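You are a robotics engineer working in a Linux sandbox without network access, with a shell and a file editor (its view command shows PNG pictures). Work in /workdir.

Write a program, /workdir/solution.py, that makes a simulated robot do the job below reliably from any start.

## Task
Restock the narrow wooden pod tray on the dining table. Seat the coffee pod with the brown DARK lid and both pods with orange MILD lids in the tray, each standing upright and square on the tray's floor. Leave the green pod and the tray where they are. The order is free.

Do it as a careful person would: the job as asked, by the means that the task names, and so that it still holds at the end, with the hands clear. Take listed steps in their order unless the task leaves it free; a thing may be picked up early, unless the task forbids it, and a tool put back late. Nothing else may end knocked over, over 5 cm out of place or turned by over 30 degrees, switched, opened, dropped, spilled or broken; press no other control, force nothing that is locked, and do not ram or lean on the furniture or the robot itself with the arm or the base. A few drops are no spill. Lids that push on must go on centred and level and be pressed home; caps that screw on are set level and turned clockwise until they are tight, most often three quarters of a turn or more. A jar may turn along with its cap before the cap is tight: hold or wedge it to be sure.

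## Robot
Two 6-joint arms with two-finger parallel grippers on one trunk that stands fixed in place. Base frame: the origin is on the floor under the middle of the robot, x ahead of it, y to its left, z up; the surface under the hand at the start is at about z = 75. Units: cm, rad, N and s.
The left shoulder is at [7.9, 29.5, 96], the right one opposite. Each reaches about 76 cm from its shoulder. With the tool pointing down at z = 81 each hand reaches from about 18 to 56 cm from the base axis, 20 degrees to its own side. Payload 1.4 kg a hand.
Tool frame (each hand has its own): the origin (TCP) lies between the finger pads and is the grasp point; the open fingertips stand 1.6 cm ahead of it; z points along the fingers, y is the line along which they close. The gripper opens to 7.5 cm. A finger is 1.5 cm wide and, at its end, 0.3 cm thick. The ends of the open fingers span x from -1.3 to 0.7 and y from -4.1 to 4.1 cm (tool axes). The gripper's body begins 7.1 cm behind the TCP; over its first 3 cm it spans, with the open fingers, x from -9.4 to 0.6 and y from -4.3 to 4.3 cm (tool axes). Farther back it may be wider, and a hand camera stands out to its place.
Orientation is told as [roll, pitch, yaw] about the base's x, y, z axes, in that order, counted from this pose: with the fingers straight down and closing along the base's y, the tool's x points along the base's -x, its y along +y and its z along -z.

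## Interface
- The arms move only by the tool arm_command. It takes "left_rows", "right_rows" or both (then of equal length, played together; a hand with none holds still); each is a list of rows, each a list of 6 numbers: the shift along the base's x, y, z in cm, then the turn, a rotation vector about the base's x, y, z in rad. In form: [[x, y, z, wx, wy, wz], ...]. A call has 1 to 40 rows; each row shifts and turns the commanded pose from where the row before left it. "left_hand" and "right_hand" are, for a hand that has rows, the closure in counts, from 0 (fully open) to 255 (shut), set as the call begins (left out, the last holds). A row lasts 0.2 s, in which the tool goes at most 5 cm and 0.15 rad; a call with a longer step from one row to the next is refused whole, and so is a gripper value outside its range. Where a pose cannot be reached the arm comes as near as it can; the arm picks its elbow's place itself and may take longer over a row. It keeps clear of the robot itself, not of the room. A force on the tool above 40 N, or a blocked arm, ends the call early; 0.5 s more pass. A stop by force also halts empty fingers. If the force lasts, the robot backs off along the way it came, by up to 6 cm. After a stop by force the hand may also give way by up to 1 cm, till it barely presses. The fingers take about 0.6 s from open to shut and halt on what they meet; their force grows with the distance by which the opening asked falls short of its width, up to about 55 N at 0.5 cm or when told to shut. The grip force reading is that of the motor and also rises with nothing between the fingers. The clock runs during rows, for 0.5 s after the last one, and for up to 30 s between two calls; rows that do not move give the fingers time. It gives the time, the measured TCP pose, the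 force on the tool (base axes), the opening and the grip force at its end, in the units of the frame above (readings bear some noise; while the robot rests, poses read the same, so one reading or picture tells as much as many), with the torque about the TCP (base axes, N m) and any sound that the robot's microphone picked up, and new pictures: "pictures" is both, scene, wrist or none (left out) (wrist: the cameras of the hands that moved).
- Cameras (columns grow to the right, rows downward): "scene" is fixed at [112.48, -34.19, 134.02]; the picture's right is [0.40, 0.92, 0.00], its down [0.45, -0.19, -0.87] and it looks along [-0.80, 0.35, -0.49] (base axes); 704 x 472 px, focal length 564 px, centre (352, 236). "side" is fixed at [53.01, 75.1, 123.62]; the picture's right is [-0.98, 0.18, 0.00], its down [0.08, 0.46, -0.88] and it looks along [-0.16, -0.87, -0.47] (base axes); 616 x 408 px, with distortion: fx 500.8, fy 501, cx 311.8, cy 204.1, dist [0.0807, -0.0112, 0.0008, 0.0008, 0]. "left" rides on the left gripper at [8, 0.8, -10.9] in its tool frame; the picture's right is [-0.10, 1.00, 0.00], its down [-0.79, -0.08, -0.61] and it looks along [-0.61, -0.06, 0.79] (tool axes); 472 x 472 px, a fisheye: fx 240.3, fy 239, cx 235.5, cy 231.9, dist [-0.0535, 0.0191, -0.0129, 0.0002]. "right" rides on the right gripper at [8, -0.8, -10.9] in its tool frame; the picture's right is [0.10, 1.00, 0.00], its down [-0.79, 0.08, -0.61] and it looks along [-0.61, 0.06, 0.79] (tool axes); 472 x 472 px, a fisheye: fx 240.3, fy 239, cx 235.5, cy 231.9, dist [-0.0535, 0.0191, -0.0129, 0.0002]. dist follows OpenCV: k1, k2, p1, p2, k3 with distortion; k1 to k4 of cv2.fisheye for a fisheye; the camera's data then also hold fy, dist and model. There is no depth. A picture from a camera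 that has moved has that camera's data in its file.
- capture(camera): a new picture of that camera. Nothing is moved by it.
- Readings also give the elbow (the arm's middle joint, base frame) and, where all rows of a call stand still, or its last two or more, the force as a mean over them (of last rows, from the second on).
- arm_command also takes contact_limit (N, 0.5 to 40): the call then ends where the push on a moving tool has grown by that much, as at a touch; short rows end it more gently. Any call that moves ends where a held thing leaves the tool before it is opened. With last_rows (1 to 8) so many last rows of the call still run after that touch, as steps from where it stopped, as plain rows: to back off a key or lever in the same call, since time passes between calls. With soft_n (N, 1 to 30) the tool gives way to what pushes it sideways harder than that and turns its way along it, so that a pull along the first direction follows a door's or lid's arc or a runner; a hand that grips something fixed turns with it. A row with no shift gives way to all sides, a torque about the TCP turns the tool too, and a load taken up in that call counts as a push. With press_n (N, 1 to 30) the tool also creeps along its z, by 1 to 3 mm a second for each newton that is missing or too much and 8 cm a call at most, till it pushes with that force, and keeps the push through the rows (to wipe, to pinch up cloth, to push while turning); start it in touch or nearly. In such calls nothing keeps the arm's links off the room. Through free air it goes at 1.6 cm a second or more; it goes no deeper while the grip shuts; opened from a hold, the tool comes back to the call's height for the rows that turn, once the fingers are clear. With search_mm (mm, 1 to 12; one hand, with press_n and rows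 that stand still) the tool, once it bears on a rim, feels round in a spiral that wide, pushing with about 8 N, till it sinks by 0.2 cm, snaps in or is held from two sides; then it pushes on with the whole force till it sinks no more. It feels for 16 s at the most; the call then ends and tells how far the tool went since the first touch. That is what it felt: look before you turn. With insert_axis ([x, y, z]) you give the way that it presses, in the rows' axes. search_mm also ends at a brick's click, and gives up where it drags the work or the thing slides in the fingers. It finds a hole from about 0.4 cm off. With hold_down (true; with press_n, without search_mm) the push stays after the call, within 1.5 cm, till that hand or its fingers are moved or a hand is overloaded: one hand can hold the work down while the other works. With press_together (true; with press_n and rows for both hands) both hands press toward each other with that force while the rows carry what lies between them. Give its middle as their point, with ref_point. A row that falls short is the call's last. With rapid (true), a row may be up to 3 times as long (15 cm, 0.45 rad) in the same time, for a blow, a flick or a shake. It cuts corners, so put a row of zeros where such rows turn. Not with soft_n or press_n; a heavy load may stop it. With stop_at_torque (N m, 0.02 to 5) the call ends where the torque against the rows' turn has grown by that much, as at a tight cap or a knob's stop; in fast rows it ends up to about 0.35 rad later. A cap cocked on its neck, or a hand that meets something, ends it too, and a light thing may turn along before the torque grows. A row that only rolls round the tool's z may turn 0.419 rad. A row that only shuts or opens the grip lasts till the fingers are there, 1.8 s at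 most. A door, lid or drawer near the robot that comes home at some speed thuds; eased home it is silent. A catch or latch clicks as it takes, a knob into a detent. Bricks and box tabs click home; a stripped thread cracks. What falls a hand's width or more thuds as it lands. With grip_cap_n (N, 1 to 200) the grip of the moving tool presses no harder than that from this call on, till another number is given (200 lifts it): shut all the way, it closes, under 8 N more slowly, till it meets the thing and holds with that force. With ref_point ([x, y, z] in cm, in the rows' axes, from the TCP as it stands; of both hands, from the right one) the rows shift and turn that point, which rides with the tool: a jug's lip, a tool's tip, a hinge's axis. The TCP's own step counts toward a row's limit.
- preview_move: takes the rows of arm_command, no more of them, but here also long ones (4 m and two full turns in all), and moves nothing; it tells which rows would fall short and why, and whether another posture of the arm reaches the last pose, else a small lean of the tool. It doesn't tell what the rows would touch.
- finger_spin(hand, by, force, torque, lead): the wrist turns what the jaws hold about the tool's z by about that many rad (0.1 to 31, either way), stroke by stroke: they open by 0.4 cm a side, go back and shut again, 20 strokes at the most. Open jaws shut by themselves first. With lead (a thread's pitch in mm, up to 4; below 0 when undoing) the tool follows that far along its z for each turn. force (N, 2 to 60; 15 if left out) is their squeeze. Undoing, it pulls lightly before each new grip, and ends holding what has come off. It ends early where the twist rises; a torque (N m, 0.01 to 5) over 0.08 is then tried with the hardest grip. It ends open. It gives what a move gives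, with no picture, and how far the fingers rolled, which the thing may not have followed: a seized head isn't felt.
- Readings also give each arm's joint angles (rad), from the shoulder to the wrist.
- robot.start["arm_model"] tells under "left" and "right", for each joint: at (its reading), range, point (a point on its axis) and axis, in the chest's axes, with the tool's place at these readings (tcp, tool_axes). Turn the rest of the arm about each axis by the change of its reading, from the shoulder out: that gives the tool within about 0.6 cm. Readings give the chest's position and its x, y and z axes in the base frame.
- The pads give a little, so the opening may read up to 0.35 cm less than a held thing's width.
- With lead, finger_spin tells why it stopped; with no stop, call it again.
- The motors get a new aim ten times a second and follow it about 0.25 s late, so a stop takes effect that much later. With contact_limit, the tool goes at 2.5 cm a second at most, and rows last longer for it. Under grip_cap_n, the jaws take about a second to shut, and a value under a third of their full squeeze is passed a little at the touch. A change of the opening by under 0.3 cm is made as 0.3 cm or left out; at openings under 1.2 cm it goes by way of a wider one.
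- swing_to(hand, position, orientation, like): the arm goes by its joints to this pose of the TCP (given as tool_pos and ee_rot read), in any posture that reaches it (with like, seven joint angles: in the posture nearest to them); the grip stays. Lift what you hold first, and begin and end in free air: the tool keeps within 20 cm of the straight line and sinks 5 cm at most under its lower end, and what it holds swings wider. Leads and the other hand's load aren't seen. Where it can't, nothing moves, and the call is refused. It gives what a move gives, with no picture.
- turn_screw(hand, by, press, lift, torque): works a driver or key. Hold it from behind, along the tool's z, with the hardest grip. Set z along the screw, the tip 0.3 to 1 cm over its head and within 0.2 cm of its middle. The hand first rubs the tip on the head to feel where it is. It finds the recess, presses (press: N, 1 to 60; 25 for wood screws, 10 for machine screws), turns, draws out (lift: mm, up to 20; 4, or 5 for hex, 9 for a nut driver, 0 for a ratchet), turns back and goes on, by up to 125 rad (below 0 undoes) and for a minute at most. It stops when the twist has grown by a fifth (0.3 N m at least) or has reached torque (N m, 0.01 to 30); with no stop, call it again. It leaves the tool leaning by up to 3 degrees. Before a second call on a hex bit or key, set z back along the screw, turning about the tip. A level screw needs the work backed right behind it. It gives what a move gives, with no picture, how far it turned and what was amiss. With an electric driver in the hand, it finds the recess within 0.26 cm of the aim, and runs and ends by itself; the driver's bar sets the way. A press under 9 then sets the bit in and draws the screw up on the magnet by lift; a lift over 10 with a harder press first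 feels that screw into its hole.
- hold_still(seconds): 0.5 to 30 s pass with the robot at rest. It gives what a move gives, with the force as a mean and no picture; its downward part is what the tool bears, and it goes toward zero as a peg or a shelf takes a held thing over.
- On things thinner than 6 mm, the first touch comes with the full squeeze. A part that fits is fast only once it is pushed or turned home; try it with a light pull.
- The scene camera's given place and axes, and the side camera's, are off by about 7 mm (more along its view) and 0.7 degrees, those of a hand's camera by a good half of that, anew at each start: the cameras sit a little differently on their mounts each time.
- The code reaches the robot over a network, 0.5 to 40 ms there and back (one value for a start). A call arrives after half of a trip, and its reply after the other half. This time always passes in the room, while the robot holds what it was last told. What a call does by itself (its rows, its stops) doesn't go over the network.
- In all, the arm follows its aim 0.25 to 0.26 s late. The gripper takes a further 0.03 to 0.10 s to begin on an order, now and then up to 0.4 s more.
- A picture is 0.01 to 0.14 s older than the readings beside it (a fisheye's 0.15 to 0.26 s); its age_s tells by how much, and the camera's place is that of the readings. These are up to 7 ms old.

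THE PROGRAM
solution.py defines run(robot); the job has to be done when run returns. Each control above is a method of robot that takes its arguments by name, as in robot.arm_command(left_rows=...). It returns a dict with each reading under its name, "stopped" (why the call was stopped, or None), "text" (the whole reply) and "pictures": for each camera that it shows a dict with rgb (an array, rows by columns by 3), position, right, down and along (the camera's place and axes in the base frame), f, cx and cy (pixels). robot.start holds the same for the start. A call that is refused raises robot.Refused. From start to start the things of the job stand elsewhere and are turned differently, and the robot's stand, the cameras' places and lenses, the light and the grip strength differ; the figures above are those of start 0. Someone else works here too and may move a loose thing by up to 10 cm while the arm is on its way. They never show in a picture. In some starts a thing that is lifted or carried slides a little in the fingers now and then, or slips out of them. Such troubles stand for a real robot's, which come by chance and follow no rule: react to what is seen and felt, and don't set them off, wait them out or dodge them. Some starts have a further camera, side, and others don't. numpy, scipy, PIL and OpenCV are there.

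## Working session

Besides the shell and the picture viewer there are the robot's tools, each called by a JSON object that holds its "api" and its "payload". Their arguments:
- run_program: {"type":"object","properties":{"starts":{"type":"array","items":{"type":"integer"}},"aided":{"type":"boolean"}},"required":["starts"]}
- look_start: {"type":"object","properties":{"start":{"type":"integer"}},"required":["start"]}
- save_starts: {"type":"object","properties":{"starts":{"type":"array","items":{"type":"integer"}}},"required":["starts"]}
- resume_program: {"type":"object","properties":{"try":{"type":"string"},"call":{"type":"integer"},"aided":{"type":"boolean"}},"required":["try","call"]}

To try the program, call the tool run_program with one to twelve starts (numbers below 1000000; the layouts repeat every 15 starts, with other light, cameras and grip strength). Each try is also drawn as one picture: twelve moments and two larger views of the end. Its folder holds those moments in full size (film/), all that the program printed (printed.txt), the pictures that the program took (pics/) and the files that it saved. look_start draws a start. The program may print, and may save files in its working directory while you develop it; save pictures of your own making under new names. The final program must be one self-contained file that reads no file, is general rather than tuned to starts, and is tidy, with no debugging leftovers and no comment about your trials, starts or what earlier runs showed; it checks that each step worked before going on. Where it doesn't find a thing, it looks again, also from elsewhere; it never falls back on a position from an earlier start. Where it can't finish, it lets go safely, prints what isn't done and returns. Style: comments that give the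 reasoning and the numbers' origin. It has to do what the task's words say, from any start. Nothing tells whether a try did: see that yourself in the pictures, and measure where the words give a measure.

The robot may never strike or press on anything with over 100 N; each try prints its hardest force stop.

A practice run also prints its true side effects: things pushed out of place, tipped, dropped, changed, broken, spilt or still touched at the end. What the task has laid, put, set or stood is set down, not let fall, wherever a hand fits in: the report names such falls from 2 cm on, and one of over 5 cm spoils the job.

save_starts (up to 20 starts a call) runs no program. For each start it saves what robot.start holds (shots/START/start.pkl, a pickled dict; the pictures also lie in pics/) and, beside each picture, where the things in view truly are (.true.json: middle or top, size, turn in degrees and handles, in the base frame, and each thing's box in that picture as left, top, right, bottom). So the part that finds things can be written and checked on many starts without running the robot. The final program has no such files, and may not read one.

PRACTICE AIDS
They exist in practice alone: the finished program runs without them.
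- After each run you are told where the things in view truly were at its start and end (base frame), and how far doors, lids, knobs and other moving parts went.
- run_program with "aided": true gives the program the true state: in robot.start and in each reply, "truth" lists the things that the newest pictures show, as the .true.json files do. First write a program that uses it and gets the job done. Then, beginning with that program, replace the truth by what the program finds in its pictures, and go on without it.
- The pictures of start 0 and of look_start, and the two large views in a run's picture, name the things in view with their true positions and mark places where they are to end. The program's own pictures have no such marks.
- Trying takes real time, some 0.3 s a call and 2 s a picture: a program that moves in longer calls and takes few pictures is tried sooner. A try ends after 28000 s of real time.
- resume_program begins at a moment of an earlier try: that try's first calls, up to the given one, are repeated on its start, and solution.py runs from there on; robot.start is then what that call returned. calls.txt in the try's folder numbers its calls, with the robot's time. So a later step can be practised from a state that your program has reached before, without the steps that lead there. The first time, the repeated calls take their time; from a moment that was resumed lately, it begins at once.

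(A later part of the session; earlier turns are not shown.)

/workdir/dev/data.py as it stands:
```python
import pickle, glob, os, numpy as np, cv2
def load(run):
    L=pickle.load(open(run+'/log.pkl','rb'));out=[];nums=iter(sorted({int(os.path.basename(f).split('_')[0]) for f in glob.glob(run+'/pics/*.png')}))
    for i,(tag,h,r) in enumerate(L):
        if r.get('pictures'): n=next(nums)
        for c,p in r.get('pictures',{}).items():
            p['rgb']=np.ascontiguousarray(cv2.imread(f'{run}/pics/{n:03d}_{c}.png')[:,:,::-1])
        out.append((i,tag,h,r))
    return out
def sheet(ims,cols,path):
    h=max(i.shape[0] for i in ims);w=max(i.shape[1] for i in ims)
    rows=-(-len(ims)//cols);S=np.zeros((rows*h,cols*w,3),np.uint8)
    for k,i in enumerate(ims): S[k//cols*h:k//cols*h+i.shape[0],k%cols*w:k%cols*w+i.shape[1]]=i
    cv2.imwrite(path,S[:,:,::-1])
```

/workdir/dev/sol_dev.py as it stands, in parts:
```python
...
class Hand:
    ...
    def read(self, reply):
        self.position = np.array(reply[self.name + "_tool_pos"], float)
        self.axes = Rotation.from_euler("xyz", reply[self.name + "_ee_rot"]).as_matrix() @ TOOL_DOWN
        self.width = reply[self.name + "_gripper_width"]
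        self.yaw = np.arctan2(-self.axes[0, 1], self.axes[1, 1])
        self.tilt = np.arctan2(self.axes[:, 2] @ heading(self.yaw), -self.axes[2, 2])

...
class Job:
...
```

View /workdir/dev/m0.png

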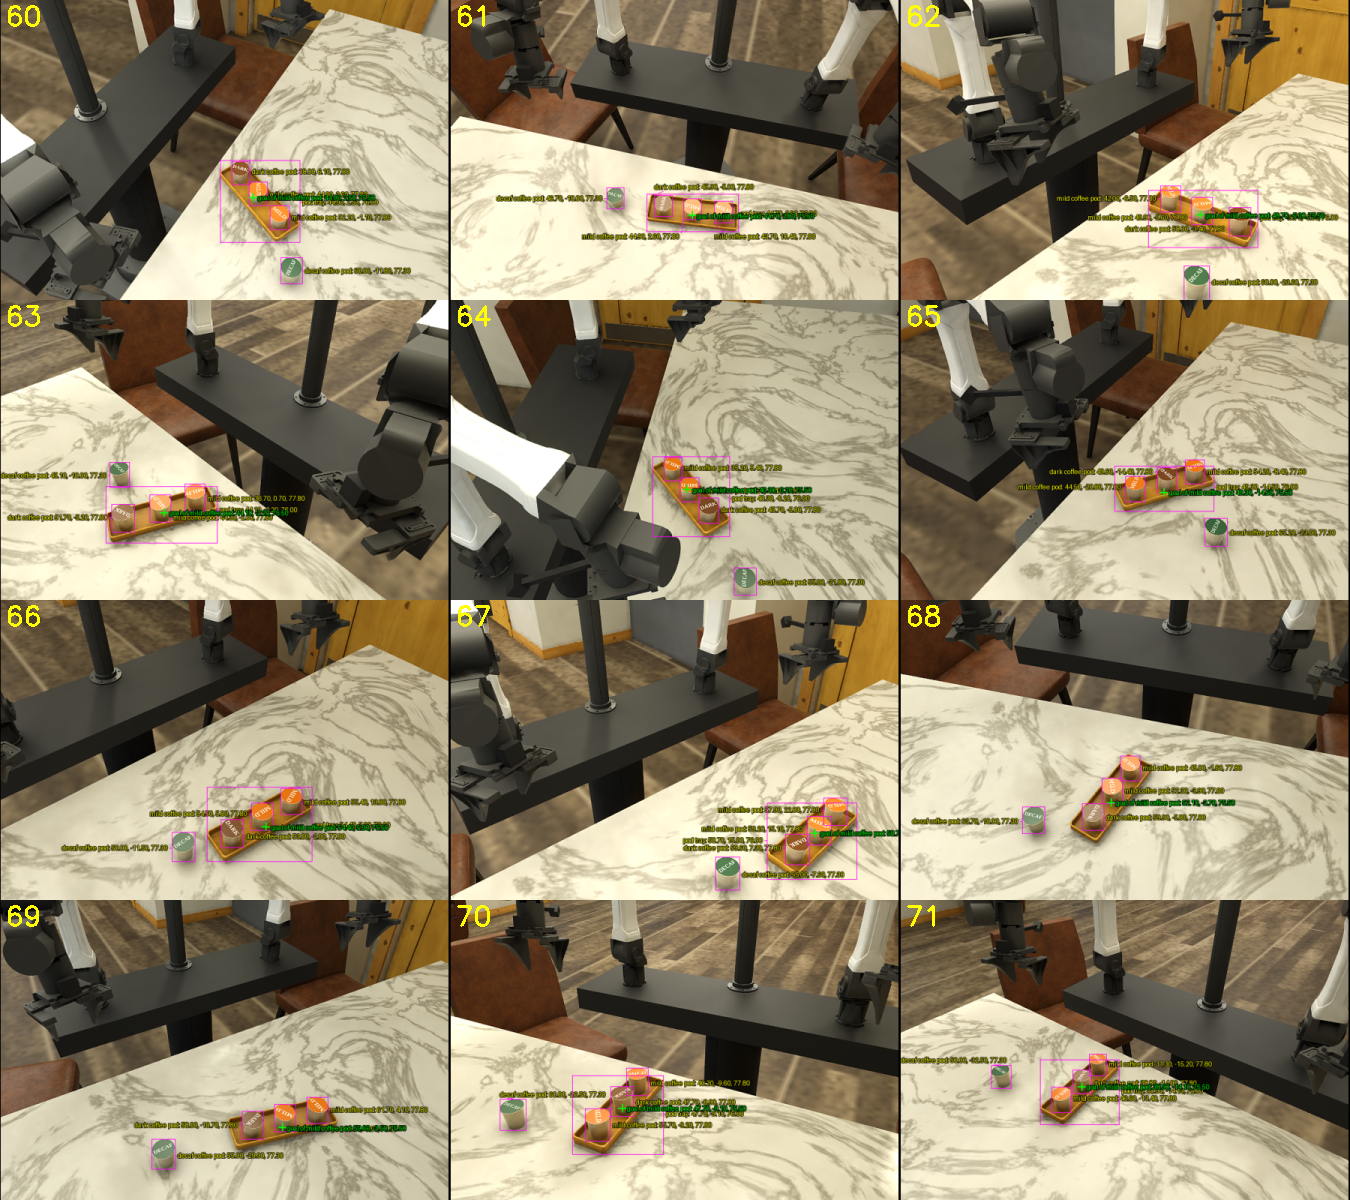

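```bash
cd /workdir; cat dev/x_slip.py; echo ------; cat dev/x_slip2.py; echo ------; cat dev/debug.py; echo -----; cat dev/mk.sh dev/t.sh; for s in 60 61 62 63 64 65 66 67 68 69 70 71; do ls runs/016_start$s/pics | sed 's/.*_//' | grep png | sort | uniq -c | tr '\n' ' '; echo; done; df -h /workdir | tail -1
```

```text
# ---- test prelude: let the first pods fall, as in a slip
_put=Job.put;_n=[0];_seen=set()
def _truth(robot):
    T={}
    for c in ('scene','side'):
        if c in robot.start['pictures']:
            for t in robot.capture(camera=c).get('truth',[]):
                if 'coffee' in t['name'] and t['tilt']>20: T[tuple(t['centre'])]=t['tilt']
    return T
def _slip(job,hand):
    key=len(job.seated())
    if key not in _seen and key in DROP_AT:
        _seen.add(key);raw=job.robot._r
        rng=np.random.default_rng(int(abs(raw.start['left_tool_pos'][0])*1000)+key)
        rows=lambda R,**k: raw.arm_command(**{hand.name+'_rows':[list(map(float,r)) for r in R]},**k)
        t=rng.choice([-1,1])*rng.uniform(.45,.6) if hand.tilt<.45 else -rng.uniform(.5,.7)
        w=-t*heading(hand.yaw+np.pi/2);dz=rng.uniform(2.5,4.5);y=rng.uniform(-.7,.7)
        R=[[0,0,0,*w/6]]*6+[[0,0,0,0,0,y/6]]*6+[[0,0,-dz/4,0,0,0]]*4
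        rows(R+[STILL]*3);rows([STILL]*8,**{hand.name+'_hand':0})
        rows((-np.array(R))[::-1].tolist()+[STILL]*2);rows([STILL]*4,**{hand.name+'_hand':255})
        hand.resting=False
        print('dropped:',_truth(raw))
    return _put(job,hand)
Job.put=_slip
------

# ---- test prelude: let pods fall above the tray, as in a slip
_put=Job.put;_seen=set()
def _truth(robot):
    T={}
    for c in ('scene','side'):
        if c in robot.start['pictures']:
            for t in robot.capture(camera=c).get('truth',[]):
                if 'coffee' in t['name']: T[tuple(t['centre'])]=t['tilt']
    return T
def _slip(job,hand):
    key=len(job.seated())
    if key not in _seen and key in DROP_AT:
        _seen.add(key);raw=job.robot._r;move,seen=job.carry(hand)
        rng=np.random.default_rng(int(abs(raw.start['left_tool_pos'][0])*1000)+key)
        rows=lambda R,**k: raw.arm_command(**{hand.name+'_rows':[list(map(float,r)) for r in R]},**k)
        T0=_truth(raw)
        d=grip_place(move.goal,hand.axes)-hand.position+np.r_[rng.uniform(-1.5,1.5,2),rng.uniform(3.5,7)]
        R=[[*d/6,0,0,0]]*6
        rows(R+[STILL]*3);rows([STILL]*8,**{hand.name+'_hand':0})
        rows((-np.array(R)).tolist()+[STILL]*2);rows([STILL]*4,**{hand.name+'_hand':255})
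        hand.resting=False
        print('dropped:',[(job.scene.tray.local(np.array(c)).round(1).tolist(),t) for c,t in _truth(raw).items() if c not in T0])
    return _put(job,hand)
Job.put=_slip
------


# ---- development log
import pickle as _pickle, traceback as _tb
class _Recorder:
    def __init__(s,robot):
        s._r=robot;s.start=robot.start;s.Refused=robot.Refused;extra=[]
        if 'left' not in s.start.get('pictures',{}) or 'right' not in s.start['pictures']:
            pics={}
            for c in ('scene','side','left','right'):
                r=robot.capture(camera=c);pics.update(r['pictures']);extra.append(c)
            s.start={**s.start,**r,'pictures':pics}
        s.log=[('start',{'extra':extra,'own':bool(robot.start.get('pictures'))},s._strip(s.start))]
    def _strip(s,r): return {k:({c:{a:b for a,b in v[c].items() if a!='rgb'} for c in v} if k=='pictures' else v) for k,v in r.items()}
    def __getattr__(s,n):
        def call(**kw):
            try: r=getattr(s._r,n)(**kw)
            except s.Refused as e:
                s.log.append((n,kw,{'refused':str(e)}));raise
            s.log.append((n,kw,s._strip(r)));return r
        return call
_run=run
def run(robot):
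    rec=_Recorder(robot)
    try: _run(rec)
    finally: _pickle.dump(rec.log,open('log.pkl','wb'))
-----
cat /workdir/dev/parts/*.py > /workdir/dev/sol.py
cat /workdir/dev/sol.py /workdir/dev/debug.py > /workdir/dev/sol_dev.py
OMP_NUM_THREADS=1 python3 /workdir/dev/replay.py "$@" | sed 's/np.float64//g;s/array//g;s/(\[/[/g;s/\])/]/g;s/  */ /g;s/\[ /[/g' | cut -c1-170
     37 left.png      21 right.png       6 scene.png       6 side.png 
     35 left.png      20 right.png       6 scene.png       6 side.png 
     36 left.png      21 right.png       6 scene.png       6 side.png 
     35 left.png      20 right.png       6 scene.png       6 side.png 
     37 left.png      21 right.png       6 scene.png       6 side.png 
     39 left.png      21 right.png       6 scene.png       6 side.png 
     51 left.png      10 right.png       7 scene.png       7 side.png 
     53 left.png       7 right.png       7 scene.png       7 side.png 
     41 left.png      25 right.png       7 scene.png       7 side.png 
     22 left.png      37 right.png       6 scene.png       6 side.png 
     36 left.png      21 right.png       6 scene.png       6 side.png 
     24 left.png      38 right.png       7 scene.png       7 side.png 
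/dev/vda        252G  2.3G   79G   3% /
```

```bash
cd /workdir; cat > dev/x_noside.py <<'E'

# ---- test prelude: act as if there were no side camera
_run0=_run
def _run(rec):
    rec.start={**rec.start,'pictures':{k:v for k,v in rec.start['pictures'].items() if k!='side'}}
    rec.log[0][1]['noside']=True
    _run0(rec)
E
cat > dev/x_cap.py <<'E'

# ---- test prelude: cap on calls
_step=Job.step
def _capped(job,giving_up):
    if len(job.robot.log)>CAP: print('capped');return False
    return _step(job,giving_up)
Job.step=_capped
E
cat dev/sol_dev.py dev/x_noside.py dev/x_cap.py > solution.py; echo "CAP=400" >> solution.py; python3 -c "import ast;ast.parse(open('solution.py').read())"; cat dev/replay.py
```

```text
import sys,os,glob,pickle,json;sys.path.insert(0,'/workdir/dev')
import numpy as np,cv2
from data import sheet
import importlib.util
np.set_printoptions(precision=2,suppress=True,linewidth=200)
def module(path):
    sp=importlib.util.spec_from_file_location('m',path);m=importlib.util.module_from_spec(sp);sp.loader.exec_module(m);return m
class Lazy(dict):
    def __missing__(s,k):
        if k!='rgb': raise KeyError(k)
        return np.ascontiguousarray(cv2.imread(s['file'])[:,:,::-1])
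def load(run,rgb=True):
    L=pickle.load(open(run+'/log.pkl','rb'));nums=iter(sorted({int(os.path.basename(f).split('_')[0]) for f in glob.glob(run+'/pics/*.png')}))
    for n,kw,r in L:
        if r.get('pictures'):
            if not kw.get('extra') or kw['own']: k=next(nums)
            for c,p in r['pictures'].items():
                if kw.get('extra'): k=next(nums)
                while not os.path.exists(f'{run}/pics/{k:03d}_{c}.png'): k=next(nums)
                p['file']=f'{run}/pics/{k:03d}_{c}.png'
                r['pictures'][c]=Lazy(p)
    return L
class End(BaseException): pass
class Fake:
    class Refused(Exception): pass
    def __init__(s,L,cb=None): s.L=L;s.i=0;s.start=L[0][2];s.cb=cb;s.truth={}
    def __getattr__(s,n):
        def call(**kw):
            s.i+=1
            if s.i>=len(s.L): raise End('log ends')
            m,k,r=s.L[s.i]
            if m!=n or set(k)!=set(kw) or k.get('camera')!=kw.get('camera'): raise End(f'diverged at {s.i}: {m} {list(k)} vs {n} {list(kw)}')
            if 'refused' in r: raise s.Refused(r['refused'])
            if s.cb: s.cb(s.i,n,k,r)
            return r
        return call
def draw(v,things,label=''):
    im=v.lens['rgb'].copy()
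    for t in things:
        if t is None: continue
        pts=t.outline(t.local(v.eye()))[0];ok=t.on_edge if len(t.on_edge)==len(pts) else np.ones(len(pts),bool)
        for u,o in zip(v.project(t.world(pts)),ok):
            if np.isfinite(u).all() and abs(u).max()<2000: cv2.circle(im,tuple(np.round(u).astype(int).tolist()),1,(0,0,255) if o else (255,0,0),-1)
    cv2.putText(im,str(label),(5,20),0,.6,(255,0,255),2);return im
def trace(run,lo=0,hi=9999,code=None,quiet=False):
    """replay with prints; returns pictures with overlays by call number"""
    M=module(code or os.environ.get('CODE') or (run+'/solution.py' if os.path.exists(run+'/solution.py') else '/workdir/dev/sol.py'));L=load(run);views={};out=[]
    def say(*a):
        if lo<=rb.i<=hi and not quiet: print(rb.i,*a)
    def cb(i,n,k,r):
        if i>max(hi,int(os.environ.get('UPTO',9999))): raise End('enough')
        if n=='hold_still':
            for h in last:
                p=np.array(r[h+'_tool_pos'])
                if np.abs(p-last[h]).max()>.1: say(h[0],'settled by',p-last[h])
                last[h]=p
        if n=='arm_command':
            h='left' if 'left_rows' in k else 'right';d=np.sum(k[h+'_rows'],0)[:3];p=np.array(r[h+'_tool_pos']);old=last.get(h,p);last[h]=p
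            say(h[0],'cmd',d,'got',p-old,'at',p,'F',r[h+'_force'],'w',r[h+'_gripper_width'],r['stopped'] or '')
        for t in r.get('truth',[]) if r.get('pictures') else []:
            if 'tray' in t['name']:
                c=np.array(t.get('centre',t.get('top'))[:2]);o=rb.truth.get('tray')
                if o is not None and np.linalg.norm(c-o[0])>.15: say('   TRUE tray moved',o,c,t['yaw'])
                rb.truth['tray']=(c,t['yaw'])
    last={};rb=Fake(L,cb)
    fit0,look0,desc0,nm0=M.fit,M.look,M.descend,M.Planner.next_move
    def note(v,things):
        views.setdefault(rb.i if not hasattr(v,'call') else v.call,(v,{}))[1].update({id(t):t for t in things if t is not None})
    init0=M.View.__init__
    def init(s,*a,**k): init0(s,*a,**k);s.call=rb.i;note(s,[])
    M.View.__init__=init
    depth=[0]
    def look(v,*a,**k):
        depth[0]+=1;s=look0(v,*a,**k);depth[0]-=1;note(v,s.pods+[s.tray])
        say('   look',v.call,'fix',v.fix*[57.3,57.3,1],'tray',s.tray and (s.tray.origin[:2],round(np.degrees(s.tray.yaw())),round(s.tray.support(),2)),*[f'{p.colour[0]}{p.origin[:2]}'+(f'L{np.degrees(p.lean()):.0f}' if p.lean()>.02 else '') for p in s.pods]);return s
    def fit(v,things,*a,**k):
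        res=fit0(v,things,*a,**k)
        if not depth[0] and not isinstance(things[0],M.Fingers):
            note(v,things);t=things[0];say('      fit',type(t).__name__,t.origin,f'sup {t.support():.2f} n {t.on_edge.sum()} lean {np.degrees(np.arccos(min(t.axes[2,2],1))):.0f} fix',v.fix*[57.3,57.3,1])
        return res
    def nm(s,*a,**k):
        m=nm0(s,*a,**k);say('   plan',m and (m.name,round(m.cost,1),m.pod.origin,m.goal.origin,np.degrees([*m.grip,*m.put]).round()));return m
    M.look=look;M.fit=fit;M.Planner.next_move=nm;M.print=lambda *a:say('PRINT',*a)
    try: M.run(rb) if not hasattr(M,'_run') else M._run(rb)
    except End as e: print('END',e)
    return M,L,views
if __name__=='__main__':
    a=sys.argv;M,L,views=trace(a[1],int(a[2]),int(a[3]))
    if len(a)>4:
        ims=[draw(views[int(i)][0],views[int(i)][1].values(),i) for i in a[4].split(',')];sheet(ims,3,'/workdir/dev/m0.png')
```

{"api": "run_program", "payload": {"starts": [72,73,74,75,77,79,80,81,82,83,84,86], "aided": true}}

```text
start 72: the program ran to its end; ended at 209 s after 181 calls; force stops 0; side effects: none; picture: runs/017_start72/film.png
truly, at the start (base frame, cm): dark coffee pod middle [36.4, -18.1, 77.3], turned 76.0 degrees; pod tray top [42.2, -3.7, 75.5], turned 18.0 degrees; mild coffee pod middle [42.0, 9.5, 77.3], turned -147.0 degrees; mild coffee pod middle [56.5, 20.6, 77.3], turned 135.0 degrees; pod tray middle [42.2, -3.7, 76.0], turned 18.0 degrees; decaf coffee pod middle [55.0, -19.4, 77.3], turned 90.0 degrees
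truly, at the end (base frame, cm): dark coffee pod middle [34.9, -5.8, 77.8], turned 91.0 degrees; pod tray top [42.2, -3.7, 75.5], turned 18.0 degrees; mild coffee pod middle [50.0, -1.0, 77.8], turned -154.0 degrees; mild coffee pod middle [42.6, -4.0, 77.8], turned 98.0 degrees; decaf coffee pod middle [55.0, -19.4, 77.3], turned 90.0 degrees; pod tray middle [42.2, -3.7, 76.0], turned 18.0 degrees
Done: all three pods stand in the tray.

start 73: the program ran to its end; ended at 191 s after 165 calls; force stops 0; side effects: none; picture: runs/017_start73/film.png
truly, at the start (base frame, cm): dark coffee pod middle [35.6, -18.2, 77.3], turned -46.0 degrees; pod tray top [42.3, 1.3, 75.5], turned -2.0 degrees; mild coffee pod middle [30.3, 12.2, 77.3], turned 109.0 degrees; mild coffee pod middle [44.5, 21.5, 77.3], turned -167.0 degrees; pod tray middle [42.3, 1.3, 76.0], turned -2.0 degrees; decaf coffee pod middle [55.0, -18.0, 77.3], turned 90.0 degrees
truly, at the end (base frame, cm): dark coffee pod middle [42.1, 1.5, 77.8], turned -37.0 degrees; pod tray top [42.3, 1.3, 75.5], turned -2.0 degrees; mild coffee pod middle [34.5, 1.3, 77.8], turned 101.0 degrees; mild coffee pod middle [50.4, 0.7, 77.8], turned 178.0 degrees; decaf coffee pod middle [55.0, -18.0, 77.3], turned 90.0 degrees; pod tray middle [42.3, 1.3, 76.0], turned -2.0 degrees
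Done: all three pods stand in the tray.

start 74: the program ran to its end; ended at 198 s after 181 calls; force stops 0; side effects: none; picture: runs/017_start74/film.png
truly, at the start (base frame, cm): dark coffee pod middle [46.5, -29.1, 77.3], turned 109.0 degrees; pod tray top [53.1, 1.0, 75.5], turned 22.0 degrees; mild coffee pod middle [40.3, 17.6, 77.3], turned -53.0 degrees; mild coffee pod middle [57.2, 20.1, 77.3], turned -22.0 degrees; pod tray middle [53.1, 1.0, 76.0], turned 22.0 degrees; decaf coffee pod middle [57.4, -18.0, 77.3], turned 90.0 degrees
truly, at the end (base frame, cm): dark coffee pod middle [45.9, -1.6, 77.8], turned 143.0 degrees; pod tray top [53.1, 1.0, 75.5], turned 22.0 degrees; mild coffee pod middle [51.6, 0.1, 77.8], turned -60.0 degrees; mild coffee pod middle [59.3, 3.2, 77.8], turned -42.0 degrees; decaf coffee pod middle [57.4, -18.0, 77.3], turned 90.0 degrees
Setback: the pod has moved
Done: all three pods stand in the tray.

start 75: the program ran to its end; ended at 794 s after 453 calls; force stops 0; side effects: pod is still touched; picture: runs/017_start75/film.png
truly, at the start (base frame, cm): dark coffee pod middle [39.2, -18.3, 77.3], turned -20.0 degrees; pod tray top [44.9, 2.5, 75.5], turned -26.0 degrees; mild coffee pod middle [41.5, 21.5, 77.3], turned -37.0 degrees; mild coffee pod middle [62.9, 27.3, 77.3], turned 20.0 degrees; pod tray middle [44.9, 2.5, 76.0], turned -26.0 degrees; decaf coffee pod middle [60.0, -11.8, 77.3], turned 90.0 degrees
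truly, at the end (base frame, cm): dark coffee pod middle [37.3, 6.2, 77.8], turned 15.0 degrees; pod tray top [45.1, 2.7, 75.5], turned -24.0 degrees; mild coffee pod middle [43.7, 3.2, 77.8], turned -60.0 degrees; mild coffee pod middle [48.8, 19.9, 77.0], turned 32.0 degrees; pod tray middle [45.1, 2.7, 76.0], turned -24.0 degrees; decaf coffee pod middle [60.0, -11.8, 77.3], turned 90.0 degrees
Setback: the pod is not where it was
Setback: the left arm was stopped (stopped in row 7 (left hand): the held thing left the tool; the commanded pose is now the measured one)
Setback: the left arm was stopped (stopped in row 5 (left hand): the held thing left the tool; the commanded pose is now the measured one)
capped
Not done: 2 of the three pods were seen standing in the tray.

start 77: the program ran to its end; ended at 200 s after 174 calls; force stops 0; side effects: none; picture: runs/017_start77/film.png
truly, at the start (base frame, cm): dark coffee pod middle [46.1, -19.3, 77.3], turned -151.0 degrees; pod tray top [49.7, -5.0, 75.5], turned -171.0 degrees; mild coffee pod middle [44.8, 8.6, 77.3], turned -21.0 degrees; mild coffee pod middle [61.1, 8.1, 77.3], turned -127.0 degrees; pod tray middle [49.7, -5.0, 76.0], turned -171.0 degrees; decaf coffee pod middle [60.0, -23.6, 77.3], turned 90.0 degrees
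truly, at the end (base frame, cm): dark coffee pod middle [58.8, -2.8, 77.8], turned -128.0 degrees; pod tray top [49.7, -5.0, 75.5], turned -171.0 degrees; mild coffee pod middle [41.9, -6.4, 77.8], turned -36.0 degrees; mild coffee pod middle [49.9, -5.6, 77.8], turned -142.0 degrees; decaf coffee pod middle [60.0, -23.6, 77.3], turned 90.0 degrees; pod tray middle [49.7, -5.0, 76.0], turned -171.0 degrees
Setback: the pod has moved
Done: all three pods stand in the tray.

start 79: the program ran to its end; ended at 198 s after 174 calls; force stops 0; side effects: none; picture: runs/017_start79/film.png
truly, at the start (base frame, cm): dark coffee pod middle [42.5, -18.0, 77.3], turned 16.0 degrees; pod tray top [40.3, -0.2, 75.5], turned -47.0 degrees; mild coffee pod middle [41.0, 21.7, 77.3], turned -178.0 degrees; mild coffee pod middle [61.6, 15.4, 77.3], turned -149.0 degrees; pod tray middle [40.3, -0.2, 76.0], turned -47.0 degrees; decaf coffee pod middle [55.0, -21.8, 77.3], turned 90.0 degrees
truly, at the end (base frame, cm): dark coffee pod middle [45.7, -5.8, 77.8], turned 26.0 degrees; pod tray top [40.3, -0.2, 75.5], turned -47.0 degrees; mild coffee pod middle [35.0, 5.5, 77.8], turned 163.0 degrees; mild coffee pod middle [40.6, -0.3, 77.8], turned 174.0 degrees; decaf coffee pod middle [55.0, -21.8, 77.3], turned 90.0 degrees; pod tray middle [40.3, -0.2, 76.0], turned -47.0 degrees
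Setback: the pod has moved
Done: all three pods stand in the tray.

start 80: the program ran to its end; ended at 191 s after 167 calls; force stops 0; side effects: none; picture: runs/017_start80/film.png
truly, at the start (base frame, cm): dark coffee pod middle [59.7, -31.8, 77.3], turned -43.0 degrees; pod tray top [49.3, -14.5, 75.5], turned 51.0 degrees; mild coffee pod middle [65.1, 13.1, 77.3], turned -134.0 degrees; mild coffee pod middle [65.6, 4.8, 77.3], turned 131.0 degrees; pod tray middle [49.3, -14.5, 76.0], turned 51.0 degrees
truly, at the end (base frame, cm): dark coffee pod middle [49.2, -14.6, 77.8], turned -21.0 degrees; pod tray top [49.3, -14.5, 75.5], turned 51.0 degrees; mild coffee pod middle [54.2, -8.4, 77.8], turned -128.0 degrees; mild coffee pod middle [44.2, -20.6, 77.8], turned 102.0 degrees; pod tray middle [49.3, -14.5, 76.0], turned 51.0 degrees; decaf coffee pod middle [65.2, -23.0, 77.3], turned 90.0 degrees
Done: all three pods stand in the tray.

start 81: the program ran to its end; ended at 203 s after 177 calls; force stops 0; side effects: none; picture: runs/017_start81/film.png
truly, at the start (base frame, cm): dark coffee pod middle [25.7, -14.9, 77.3], turned -43.0 degrees; pod tray top [54.4, 5.9, 75.5], turned -96.0 degrees; mild coffee pod middle [36.1, 16.0, 77.3], turned -82.0 degrees; mild coffee pod middle [49.8, 34.8, 77.3], turned -49.0 degrees; decaf coffee pod middle [50.0, -11.5, 77.3], turned 90.0 degrees; pod tray middle [54.4, 5.9, 76.0], turned -96.0 degrees
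truly, at the end (base frame, cm): dark coffee pod middle [54.0, -2.0, 77.8], turned -5.0 degrees; pod tray top [54.4, 5.9, 75.5], turned -96.0 degrees; mild coffee pod middle [54.6, 5.8, 77.8], turned -110.0 degrees; mild coffee pod middle [55.3, 13.7, 77.8], turned -71.0 degrees; decaf coffee pod middle [50.0, -11.5, 77.3], turned 90.0 degrees; pod tray middle [54.4, 5.9, 76.0], turned -96.0 degrees
Setback: the pod has moved
Done: all three pods stand in the tray.

start 82: the program ran to its end; ended at 167 s after 154 calls; force stops 0; side effects: none; picture: runs/017_start82/film.png
truly, at the start (base frame, cm): dark coffee pod middle [42.8, -3.8, 77.3], turned -132.0 degrees; pod tray top [58.7, 15.0, 75.5], turned 94.0 degrees; mild coffee pod middle [33.4, 34.1, 77.3], turned -93.0 degrees; mild coffee pod middle [48.9, 17.9, 77.3], turned 47.0 degrees; pod tray middle [58.7, 15.0, 76.0], turned 94.0 degrees; decaf coffee pod middle [55.0, -7.6, 77.3], turned 90.0 degrees
truly, at the end (base frame, cm): dark coffee pod middle [59.6, 7.3, 77.8], turned -110.0 degrees; pod tray top [58.7, 15.0, 75.5], turned 94.0 degrees; mild coffee pod middle [58.4, 22.6, 77.8], turned -108.0 degrees; mild coffee pod middle [58.7, 15.0, 77.8], turned 10.0 degrees; pod tray middle [58.7, 15.0, 76.0], turned 94.0 degrees; decaf coffee pod middle [55.0, -7.6, 77.3], turned 90.0 degrees
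Done: all three pods stand in the tray.

start 83: the program ran to its end; ended at 232 s after 188 calls; force stops 0; side effects: pod tray was pushed out of place; pod tray is still touched; pod is still touched; picture: runs/017_start83/film.png
truly, at the start (base frame, cm): dark coffee pod middle [55.0, -22.4, 77.3], turned -19.0 degrees; pod tray top [52.2, -3.6, 75.5], turned 162.0 degrees; mild coffee pod middle [62.1, 21.2, 77.3], turned 53.0 degrees; mild coffee pod middle [63.5, 9.5, 77.3], turned -102.0 degrees; pod tray middle [52.2, -3.6, 76.0], turned 162.0 degrees
truly, at the end (base frame, cm): dark coffee pod middle [42.2, 37.1, 95.6], turned 37.0 degrees; pod tray top [31.9, 38.4, 95.8], turned -177.0 degrees; mild coffee pod middle [38.2, 37.0, 96.3], turned 25.0 degrees; mild coffee pod middle [28.4, 37.4, 99.1], turned -89.0 degrees; pod tray middle [32.1, 38.4, 96.3], turned -177.0 degrees; decaf coffee pod middle [63.7, -18.0, 77.3], turned 90.0 degrees
Not done: 0 of the three pods were seen standing in the tray.

start 84: the program ran to its end; ended at 184 s after 169 calls; force stops 0; side effects: none; picture: runs/017_start84/film.png
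truly, at the start (base frame, cm): dark coffee pod middle [41.2, -26.7, 77.3], turned -87.0 degrees; pod tray top [59.6, -3.5, 75.5], turned 76.0 degrees; mild coffee pod middle [35.5, -4.2, 77.3], turned -168.0 degrees; mild coffee pod middle [47.5, 14.8, 77.3], turned -179.0 degrees; decaf coffee pod middle [55.0, -29.9, 77.3], turned 90.0 degrees; pod tray middle [59.6, -3.5, 76.0], turned 76.0 degrees
truly, at the end (base frame, cm): dark coffee pod middle [59.9, -3.3, 77.8], turned -50.0 degrees; pod tray top [59.6, -3.5, 75.5], turned 76.0 degrees; mild coffee pod middle [57.8, -11.2, 77.8], turned 170.0 degrees; mild coffee pod middle [61.5, 4.2, 77.8], turned -179.0 degrees; decaf coffee pod middle [55.0, -29.9, 77.3], turned 90.0 degrees
Done: all three pods stand in the tray.

start 86: the program ran to its end; ended at 225 s after 188 calls; force stops 0; side effects: none; picture: runs/017_start86/film.png
truly, at the start (base frame, cm): dark coffee pod middle [26.2, -33.0, 77.3], turned -50.0 degrees; pod tray top [38.9, -14.1, 75.5], turned 5.0 degrees; mild coffee pod middle [41.7, -2.4, 77.3], turned 20.0 degrees; mild coffee pod middle [55.5, 7.9, 77.3], turned 111.0 degrees; pod tray middle [38.9, -14.1, 76.0], turned 5.0 degrees; decaf coffee pod middle [50.0, -32.5, 77.3], turned 90.0 degrees
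truly, at the end (base frame, cm): dark coffee pod middle [38.6, -13.9, 77.8], turned 21.0 degrees; pod tray top [38.9, -14.1, 75.5], turned 5.0 degrees; mild coffee pod middle [47.0, -13.3, 77.8], turned 14.0 degrees; mild coffee pod middle [31.3, -14.9, 77.8], turned 73.0 degrees; decaf coffee pod middle [50.0, -32.5, 77.3], turned 90.0 degrees; pod tray middle [38.9, -14.1, 76.0], turned 5.0 degrees
Setback: the pod has moved
Done: all three pods stand in the tray.
```

View /workdir/runs/017_start83/film.png

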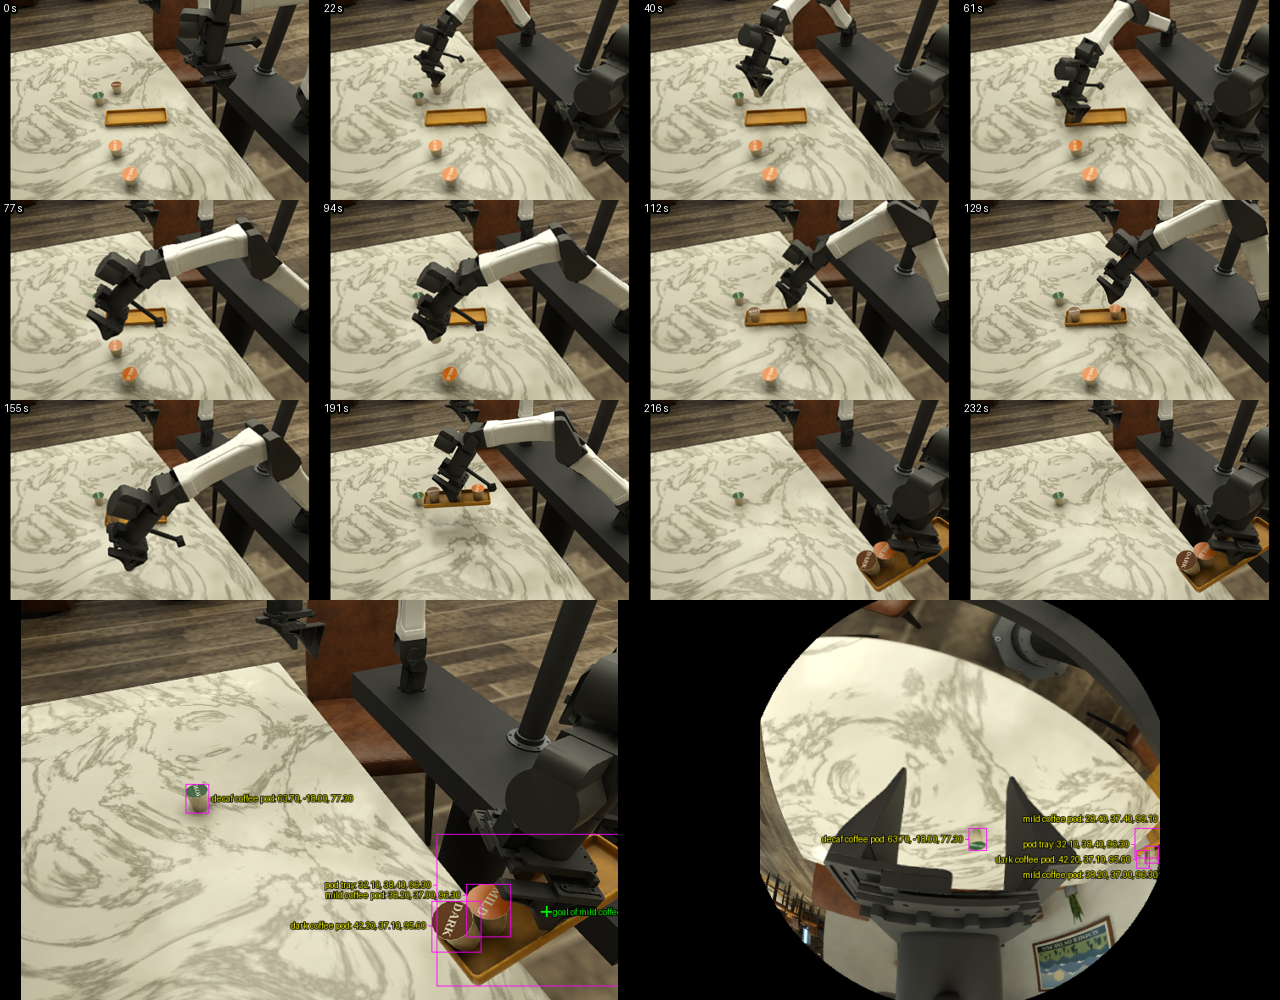

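View /workdir/runs/017_start75/film.png

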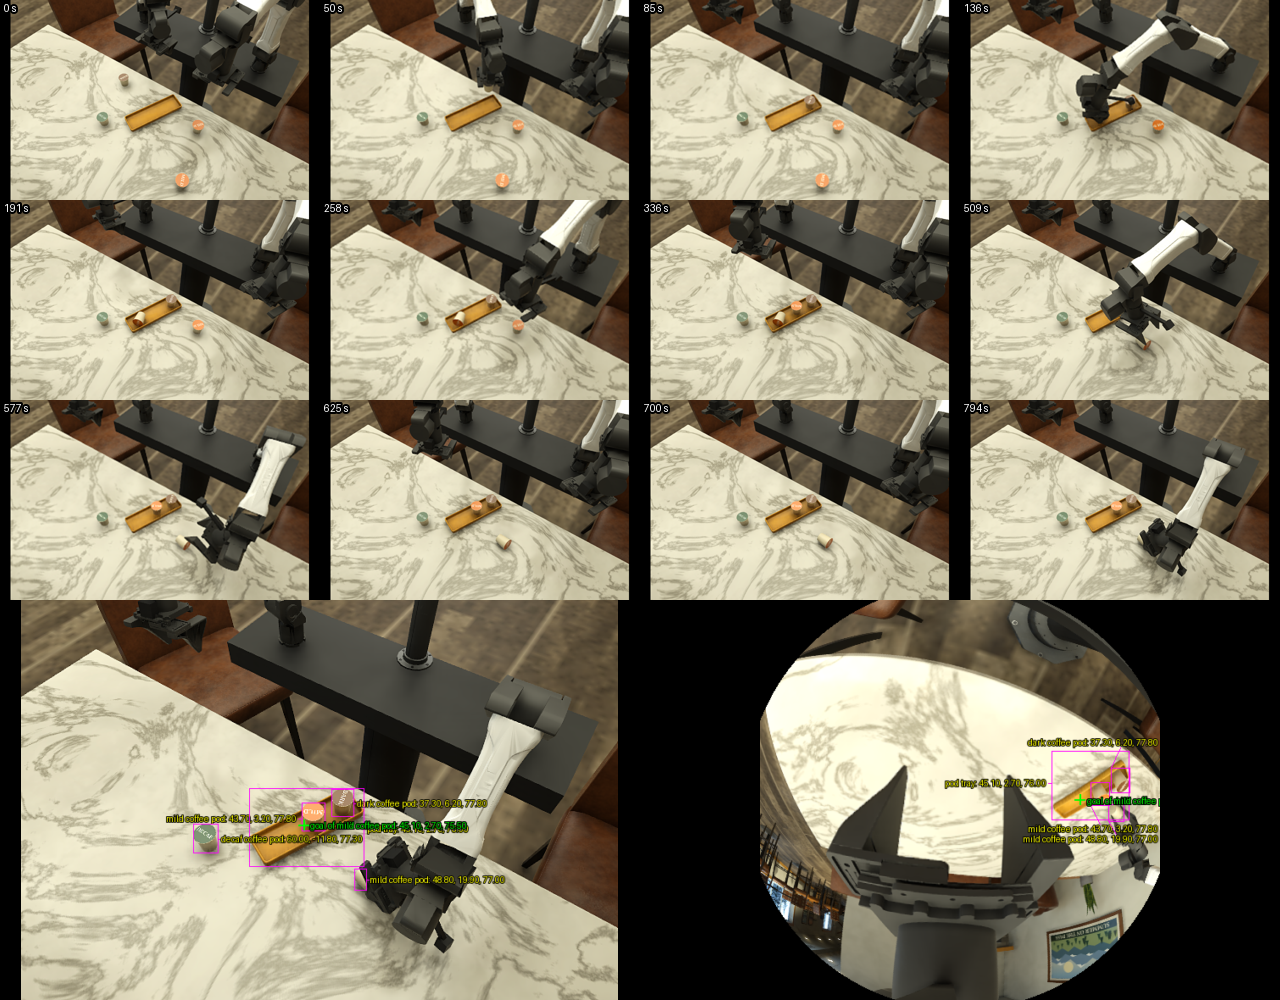

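```bash
cd /workdir; cp dev/sol_016.py solution.py; sh dev/t.sh runs/017_start83 118 190
```

```text
Traceback (most recent call last):
  File "/workdir/dev/replay.py", line 88, in <module>
    a=sys.argv;M,L,views=trace(a[1],int(a[2]),int(a[3]))
                         ~~~~~^^^^^^^^^^^^^^^^^^^^^^^^^^
  File "/workdir/dev/replay.py", line 84, in trace
    try: M.run(rb) if not hasattr(M,'_run') else M._run(rb)
                                                 ~~~~~~^^^^
  File "/workdir/runs/017_start83/solution.py", line 1569, in _run
    rec.log[0][1]['noside']=True
    ~~~~~~~^^^
TypeError: 'function' object is not subscriptable
```

```bash
cd /workdir; sed -i 's/def __init__(s,L,cb=None): s.L=L;/def __init__(s,L,cb=None): s.log=[[0,{}]];s.L=L;/' dev/replay.py; sh dev/t.sh runs/017_start83 140 190 | grep -v "look\b" | head -90
```

```text
141 fit WholePod [-1.14 -0.04 -1.8 ] sup 0.91 n 40 lean 150 fix [0. 0. 0.]
141 fit WholePod [-0.86 -0.12 -1.24] sup 0.42 n 14 lean 133 fix [0. 0. 0.]
141 fit WholePod [-0.72 -0.05 -1.6 ] sup 0.68 n 30 lean 163 fix [0. 0. 0.]
141 fit WholePod [-0.61 -0.11 -0.47] sup 0.16 n 8 lean 151 fix [0. 0. 0.]
141 fit WholePod [-0.79 -0.13 -0.94] sup 0.39 n 14 lean 135 fix [0. 0. 0.]
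141 fit WholePod [-0.65 -0.07 -0.8 ] sup 0.43 n 20 lean 169 fix [0. 0. 0.]
141 fit WholePod [-1.13 -0.04 -1.81] sup 0.91 n 40 lean 150 fix [0. 0. 0.]
141 fit WholePod [-1.31 -0.08 -2.06] sup 0.78 n 25 lean 132 fix [0. 0. 0.]
141 fit WholePod [-1.11 -0.04 -1.83] sup 0.91 n 41 lean 151 fix [0. 0. 0.]
141 fit Tray [52.45 -3.53 75. ] sup 0.98 n 48 lean 0 fix [-0.15 -2.23 0.29]
142 l cmd [-0.11 -0.11 -2.57] got [0. -0.14 -2.21] at [52.54 -3.3 80.12] F [-0.8, 0.6, 2.1] w 4.22 
144 fit WholePod [-1.11 -0.03 -1.84] sup 0.88 n 37 lean 150 fix [0. 0. 0.]
144 fit WholePod [-1.33 -0.06 -2.07] sup 0.84 n 26 lean 132 fix [0. 0. 0.]
144 fit WholePod [-0.77 -0.04 -1.69] sup 0.64 n 29 lean 161 fix [0. 0. 0.]
144 fit WholePod [-1.12 -0.03 -1.82] sup 0.88 n 37 lean 150 fix [0. 0. 0.]
144 fit WholePod [-0.83 -0.09 -1.08] sup 0.31 n 11 lean 133 fix [0. 0. 0.]
144 fit WholePod [-0.66 -0.04 -1.56] sup 0.53 n 24 lean 165 fix [0. 0. 0.]
144 fit WholePod [-1.1 -0.03 -1.86] sup 0.88 n 37 lean 150 fix [0. 0. 0.]
144 fit WholePod [-1.64 -0.02 -2.91] sup 0.45 n 13 lean 130 fix [0. 0. 0.]
144 fit WholePod [-1.52 -0.08 -2.4 ] sup 0.21 n 9 lean 169 fix [0. 0. 0.]
144 fit Tray [52.37 -3.68 75. ] sup 1.00 n 47 lean 0 fix [-0.45 -2.31 0.26]
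145 l cmd [-0.17 -0.12 -1.75] got [-0.03 -0.09 -1.85] at [52.51 -3.39 78.26] F [0.1, -0.1, 1.8] w 4.22 
147 fit Tray [52.37 -3.67 75. ] sup 0.98 n 43 lean 0 fix [-0.48 -2.31 0.24]
148 l cmd [0. 0. -0.45] got [0.03 -0.02 -0.43] at [52.54 -3.4 77.82] F [-0.3, -1.1, 1.8] w 4.22 
150 fit Tray [52.38 -3.66 75. ] sup 0.98 n 42 lean 0 fix [-0.5 -2.33 0.24]
151 l cmd [0. 0. -0.45] got [0.14 -0.08 -0.08] at [52.67 -3.47 77.73] F [-0.7, 1.0, 4.1] w 4.22 
153 fit Tray [52.41 -3.68 75. ] sup 0.98 n 40 lean 0 fix [-0.52 -2.37 0.24]
154 l cmd [0. 0. 0.39] got [0. -0.01 0.02] at [52.67 -3.49 77.75] F [-2.0, 2.3, 1.5] w 4.22 
155 l cmd [0. 0. 0.] got [-0.08 0. -0.06] at [52.59 -3.49 77.69] F [-4.7, 3.9, 1.7] w 5.91 
156 l cmd [0. 0. 10.25] got [-0.86 0.62 7.79] at [51.73 -2.87 85.48] F [7.5, -5.2, -2.0] w 5.91 
157 l cmd [0. 0. 2.46] got [0.07 -0.06 2.32] at [51.8 -2.93 87.8 ] F [1.8, -0.6, -2.1] w 5.91 
158 l cmd [0. 0. 0.] got [0.01 -0.01 0.05] at [51.81 -2.94 87.85] F [3.5, -1.6, -2.1] w 5.94 
159 TRUE tray moved ([52.2, -3.6], 162.0) [51.3 -3.1] 162.0
163 l cmd [-18.82 40.95 10.15] got [-18.43 40.49 11.44] at [33.39 37.54 99.29] F [1.0, -0.2, -3.4] w 5.94 
164 TRUE tray moved ([51.3, -3.1], 162.0) [32.4 37.8] -178.0
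167 l cmd [8.6 -23.54 -1.3 ] got [8.49 -23.41 -0.94] at [41.89 14.13 98.36] F [-6.7, 2.9, -5.4] w 5.94 
169 TRUE tray moved ([32.5, 37.7], -178.0) [40.8 14.3] 172.0
169 TRUE tray moved ([40.8, 14.3], 172.0) [41. 14.2] 172.0
170 TRUE tray moved ([41. , 14.2], 172.0) [40.8 14.3] 172.0
170 TRUE tray moved ([40.8, 14.3], 172.0) [41. 14.2] 172.0
171 l cmd [-7.9 7.87 -0.37] got [-7.14 7.73 -0.65] at [34.76 21.86 97.72] F [4.1, -1.7, 0.6] w 5.94 
173 TRUE tray moved ([41. , 14.2], 172.0) [33.3 21.5] -158.0
173 TRUE tray moved ([33.3, 21.5], -158.0) [33.5 21.5] -158.0
174 l cmd [13.24 14.14 0.28] got [12.57 14.03 0.55] at [47.33 35.89 98.27] F [-2.3, -0.5, -3.1] w 5.94 
176 TRUE tray moved ([33.5, 21.5], -158.0) [46.6 36.6] 150.0
177 l cmd [-14.33 2.11 -0.27] got [-14.33 2.24 -0.31] at [33. 38.13 97.96] F [3.1, 1.4, -0.3] w 5.97 
178 r cmd [8.52 24.05 -1. ] got [8.47 24.15 -0.77] at [41.91 -13.86 98.3 ] F [-2.8, -2.0, -1.6] w 7.49 
180 TRUE tray moved ([46.7, 36.5], 150.0) [32. 38.4] -177.0
182 r cmd [-7.91 -8.14 -0.3 ] got [-7.62 -8.05 -0.76] at [34.29 -21.91 97.54] F [4.3, 1.4, 1.3] w 7.49 
185 r cmd [13.71 -14.08 0.46] got [14.77 -14.22 0.97] at [49.06 -36.14 98.51] F [-6.0, 1.7, -3.8] w 7.49 
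187 TRUE tray moved ([32.1, 38.4], -177.0) [31.9 38.4] -177.0
187 TRUE tray moved ([31.9, 38.4], -177.0) [32.1 38.4] -177.0
188 r cmd [-16.06 -1.86 -0.51] got [-17.23 -1.7 -0.77] at [31.83 -37.84 97.74] F [2.3, 0.7, 1.8] w 7.49 
188 plan None
188 PRINT Not done: 0 of the three pods were seen standing in the tray.
```

```bash
cd /workdir; sh dev/t.sh runs/017_start83 104 140 130,134,138,141,147,153 | awk '!/fit WholePod \[-/ || !s[$1]++' | head -90
```

```text
104 l cmd [0. 0. 8.95] got [-0.39 0.3 7.58] at [44.99 -1.1 86.6 ] F [0.0, 0.7, -3.2] w 6.2 
105 l cmd [0. 0. 0.] got [0.01 -0.02 0.09] at [45. -1.12 86.69] F [1.0, -0.7, -2.4] w 7.49 
111 look 106 fix [0.37 -0.1 -0.33] tray ([52.94, -3.69], 162, (1.0)) w[62.64 21.14] w[60.75 -5.96] w[45.82 -1.34] g[64.48 -18.03]
111 look 108 fix [0.34 -2.44 0.41] tray ([52.52, -3.44], 164, (0.94)) w[45.31 -1.33] g[64.74 -17.58]
111 look 111 fix [1.88 1.08 -0.55] tray ([52.22, -2.73], 165, (1.0)) w[44.74 -0.97] w[62.21 23.8 ] g[64.77 -16.78]
111 plan ('left', (0.9), [61.82, 21.62, 79.61], [52.62, -3.45, 80.1 ], [-7., 30., -38., 30.])
112 l cmd [16.8 22.74 2.21] got [16.98 22.28 3.44] at [61.99 21.15 90.16] F [-7.4, 1.7, -1.8] w 7.49 
114 look 114 fix [0.83 -2.14 0.34] tray ([53.69, -3.97], 163, (1.0)) w[62.36 21.4 ] w[61.5 -6.28] g[65.84 -18.46]
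114 plan ('left', (1.3), [62.25, 21.45, 79.61], [53.57, -3.91, 80.1 ], [-7., 35., -38., 35.])
114 fit WholePod [62.33 21.5 79.61] sup 0.89 n 66 lean 0 fix [1.42 -1.6 0.42]
115 fit WholePod [62.32 21.51 79.61] sup 0.89 n 66 lean 0 fix [1.47 -1.59 0.41]
116 l cmd [0.36 0.37 -5.66] got [0.43 0.44 -5.74] at [62.42 21.59 84.42] F [4.2, -1.3, 0.5] w 7.49 
118 fit WholePod [62.4 21.42 79.61] sup 0.84 n 62 lean 0 fix [1.35 -1.73 0.4 ]
119 l cmd [0.06 -0.16 -2.69] got [0.17 -0.09 -1.93] at [62.58 21.5 82.48] F [0.3, 0.5, 1.8] w 7.49 
121 fit WholePod [62.39 21.35 79.61] sup 0.84 n 62 lean 0 fix [1.32 -1.77 0.44]
122 l cmd [-0.1 -0.14 -2.6 ] got [-0.11 -0.07 -2.78] at [62.47 21.43 79.69] F [1.4, 0.1, 1.8] w 7.49 
124 fit WholePod [62.36 21.29 79.6 ] sup 0.86 n 64 lean 0 fix [1.33 -1.75 0.48]
125 l cmd [-0.04 -0.13 -1.23] got [-0.01 -0.12 -1.28] at [62.46 21.3 78.39] F [-0.3, -0.3, 2.3] w 7.49 
127 fit WholePod [62.35 21.17 79.6 ] sup 0.82 n 61 lean 0 fix [1.35 -1.57 0.46]
128 l cmd [0. 0. 0.] got [-0.08 0.01 -0.2 ] at [62.37 21.31 78.18] F [0.0, 0.4, 1.1] w 4.39 
129 l cmd [0. 0. 9.76] got [-0.57 0.13 7.97] at [61.8 21.44 86.15] F [-0.9, 0.5, -3.4] w 4.36 
131 fit WholePod [-0.67 0.01 -0.79] sup 0.34 n 12 lean 146 fix [0. 0. 0.]
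131 fit WholePod [0.09 -0.03 0.01] sup 0.26 n 10 lean 126 fix [0. 0. 0.]
131 fit WholePod [0.07 -0.01 0.01] sup 0.21 n 11 lean 160 fix [0. 0. 0.]
131 plan ('left', (1.6), [61.56, 21.4 , 88.26], [52.08, -3.46, 80.1 ], [-150., -40., -22., 30.])
132 l cmd [-11.98 -23.97 0.78] got [-11.62 -23.92 2.22] at [50.19 -2.48 88.38] F [-4.6, 4.7, -0.8] w 4.32 
134 fit WholePod [-0.72 -0.05 -1.42] sup 0.74 n 34 lean 150 fix [0. 0. 0.]
134 look 134 fix [0.99 -2.49 0.28] tray ([52.56, -3.34], 164, (1.0)) w[45.21 -1.31]
134 plan ('left', (0.5), [49.98, -2.5 , 90.24], [52.59, -3.36, 80.1 ], [-150., -40., -38., 30.])
134 fit Tray [52.54 -3.32 75. ] sup 1.00 n 56 lean 0 fix [1.1 -2.4 0.3]
135 fit WholePod [-0.76 -0.05 -1.33] sup 0.72 n 34 lean 149 fix [0. 0. 0.]
135 fit Tray [52.56 -3.31 75. ] sup 1.00 n 56 lean 0 fix [1.15 -2.47 0.28]
136 l cmd [2.32 -0.64 -0.42] got [2.33 -0.79 -0.31] at [52.52 -3.27 88.07] F [-6.6, 4.3, -1.0] w 4.32 
138 fit WholePod [-0.82 -0.06 -1.25] sup 0.87 n 41 lean 149 fix [0. 0. 0.]
138 fit Tray [52.52 -3.31 75. ] sup 0.98 n 51 lean 0 fix [0.65 -2.35 0.3 ]
139 l cmd [-0.02 0.12 -5.92] got [0. 0.1 -5.74] at [52.53 -3.16 82.33] F [-3.9, 2.4, 0.6] w 4.22 Traceback (most recent call last):
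  File "/workdir/dev/replay.py", line 90, in <module>
    ims=[draw(views[int(i)][0],views[int(i)][1].values(),i) for i in a[4].split(',')];sheet(ims,3,'/workdir/dev/m0.png')
              ~~~~~^^^^^^^^
KeyError: 130
```

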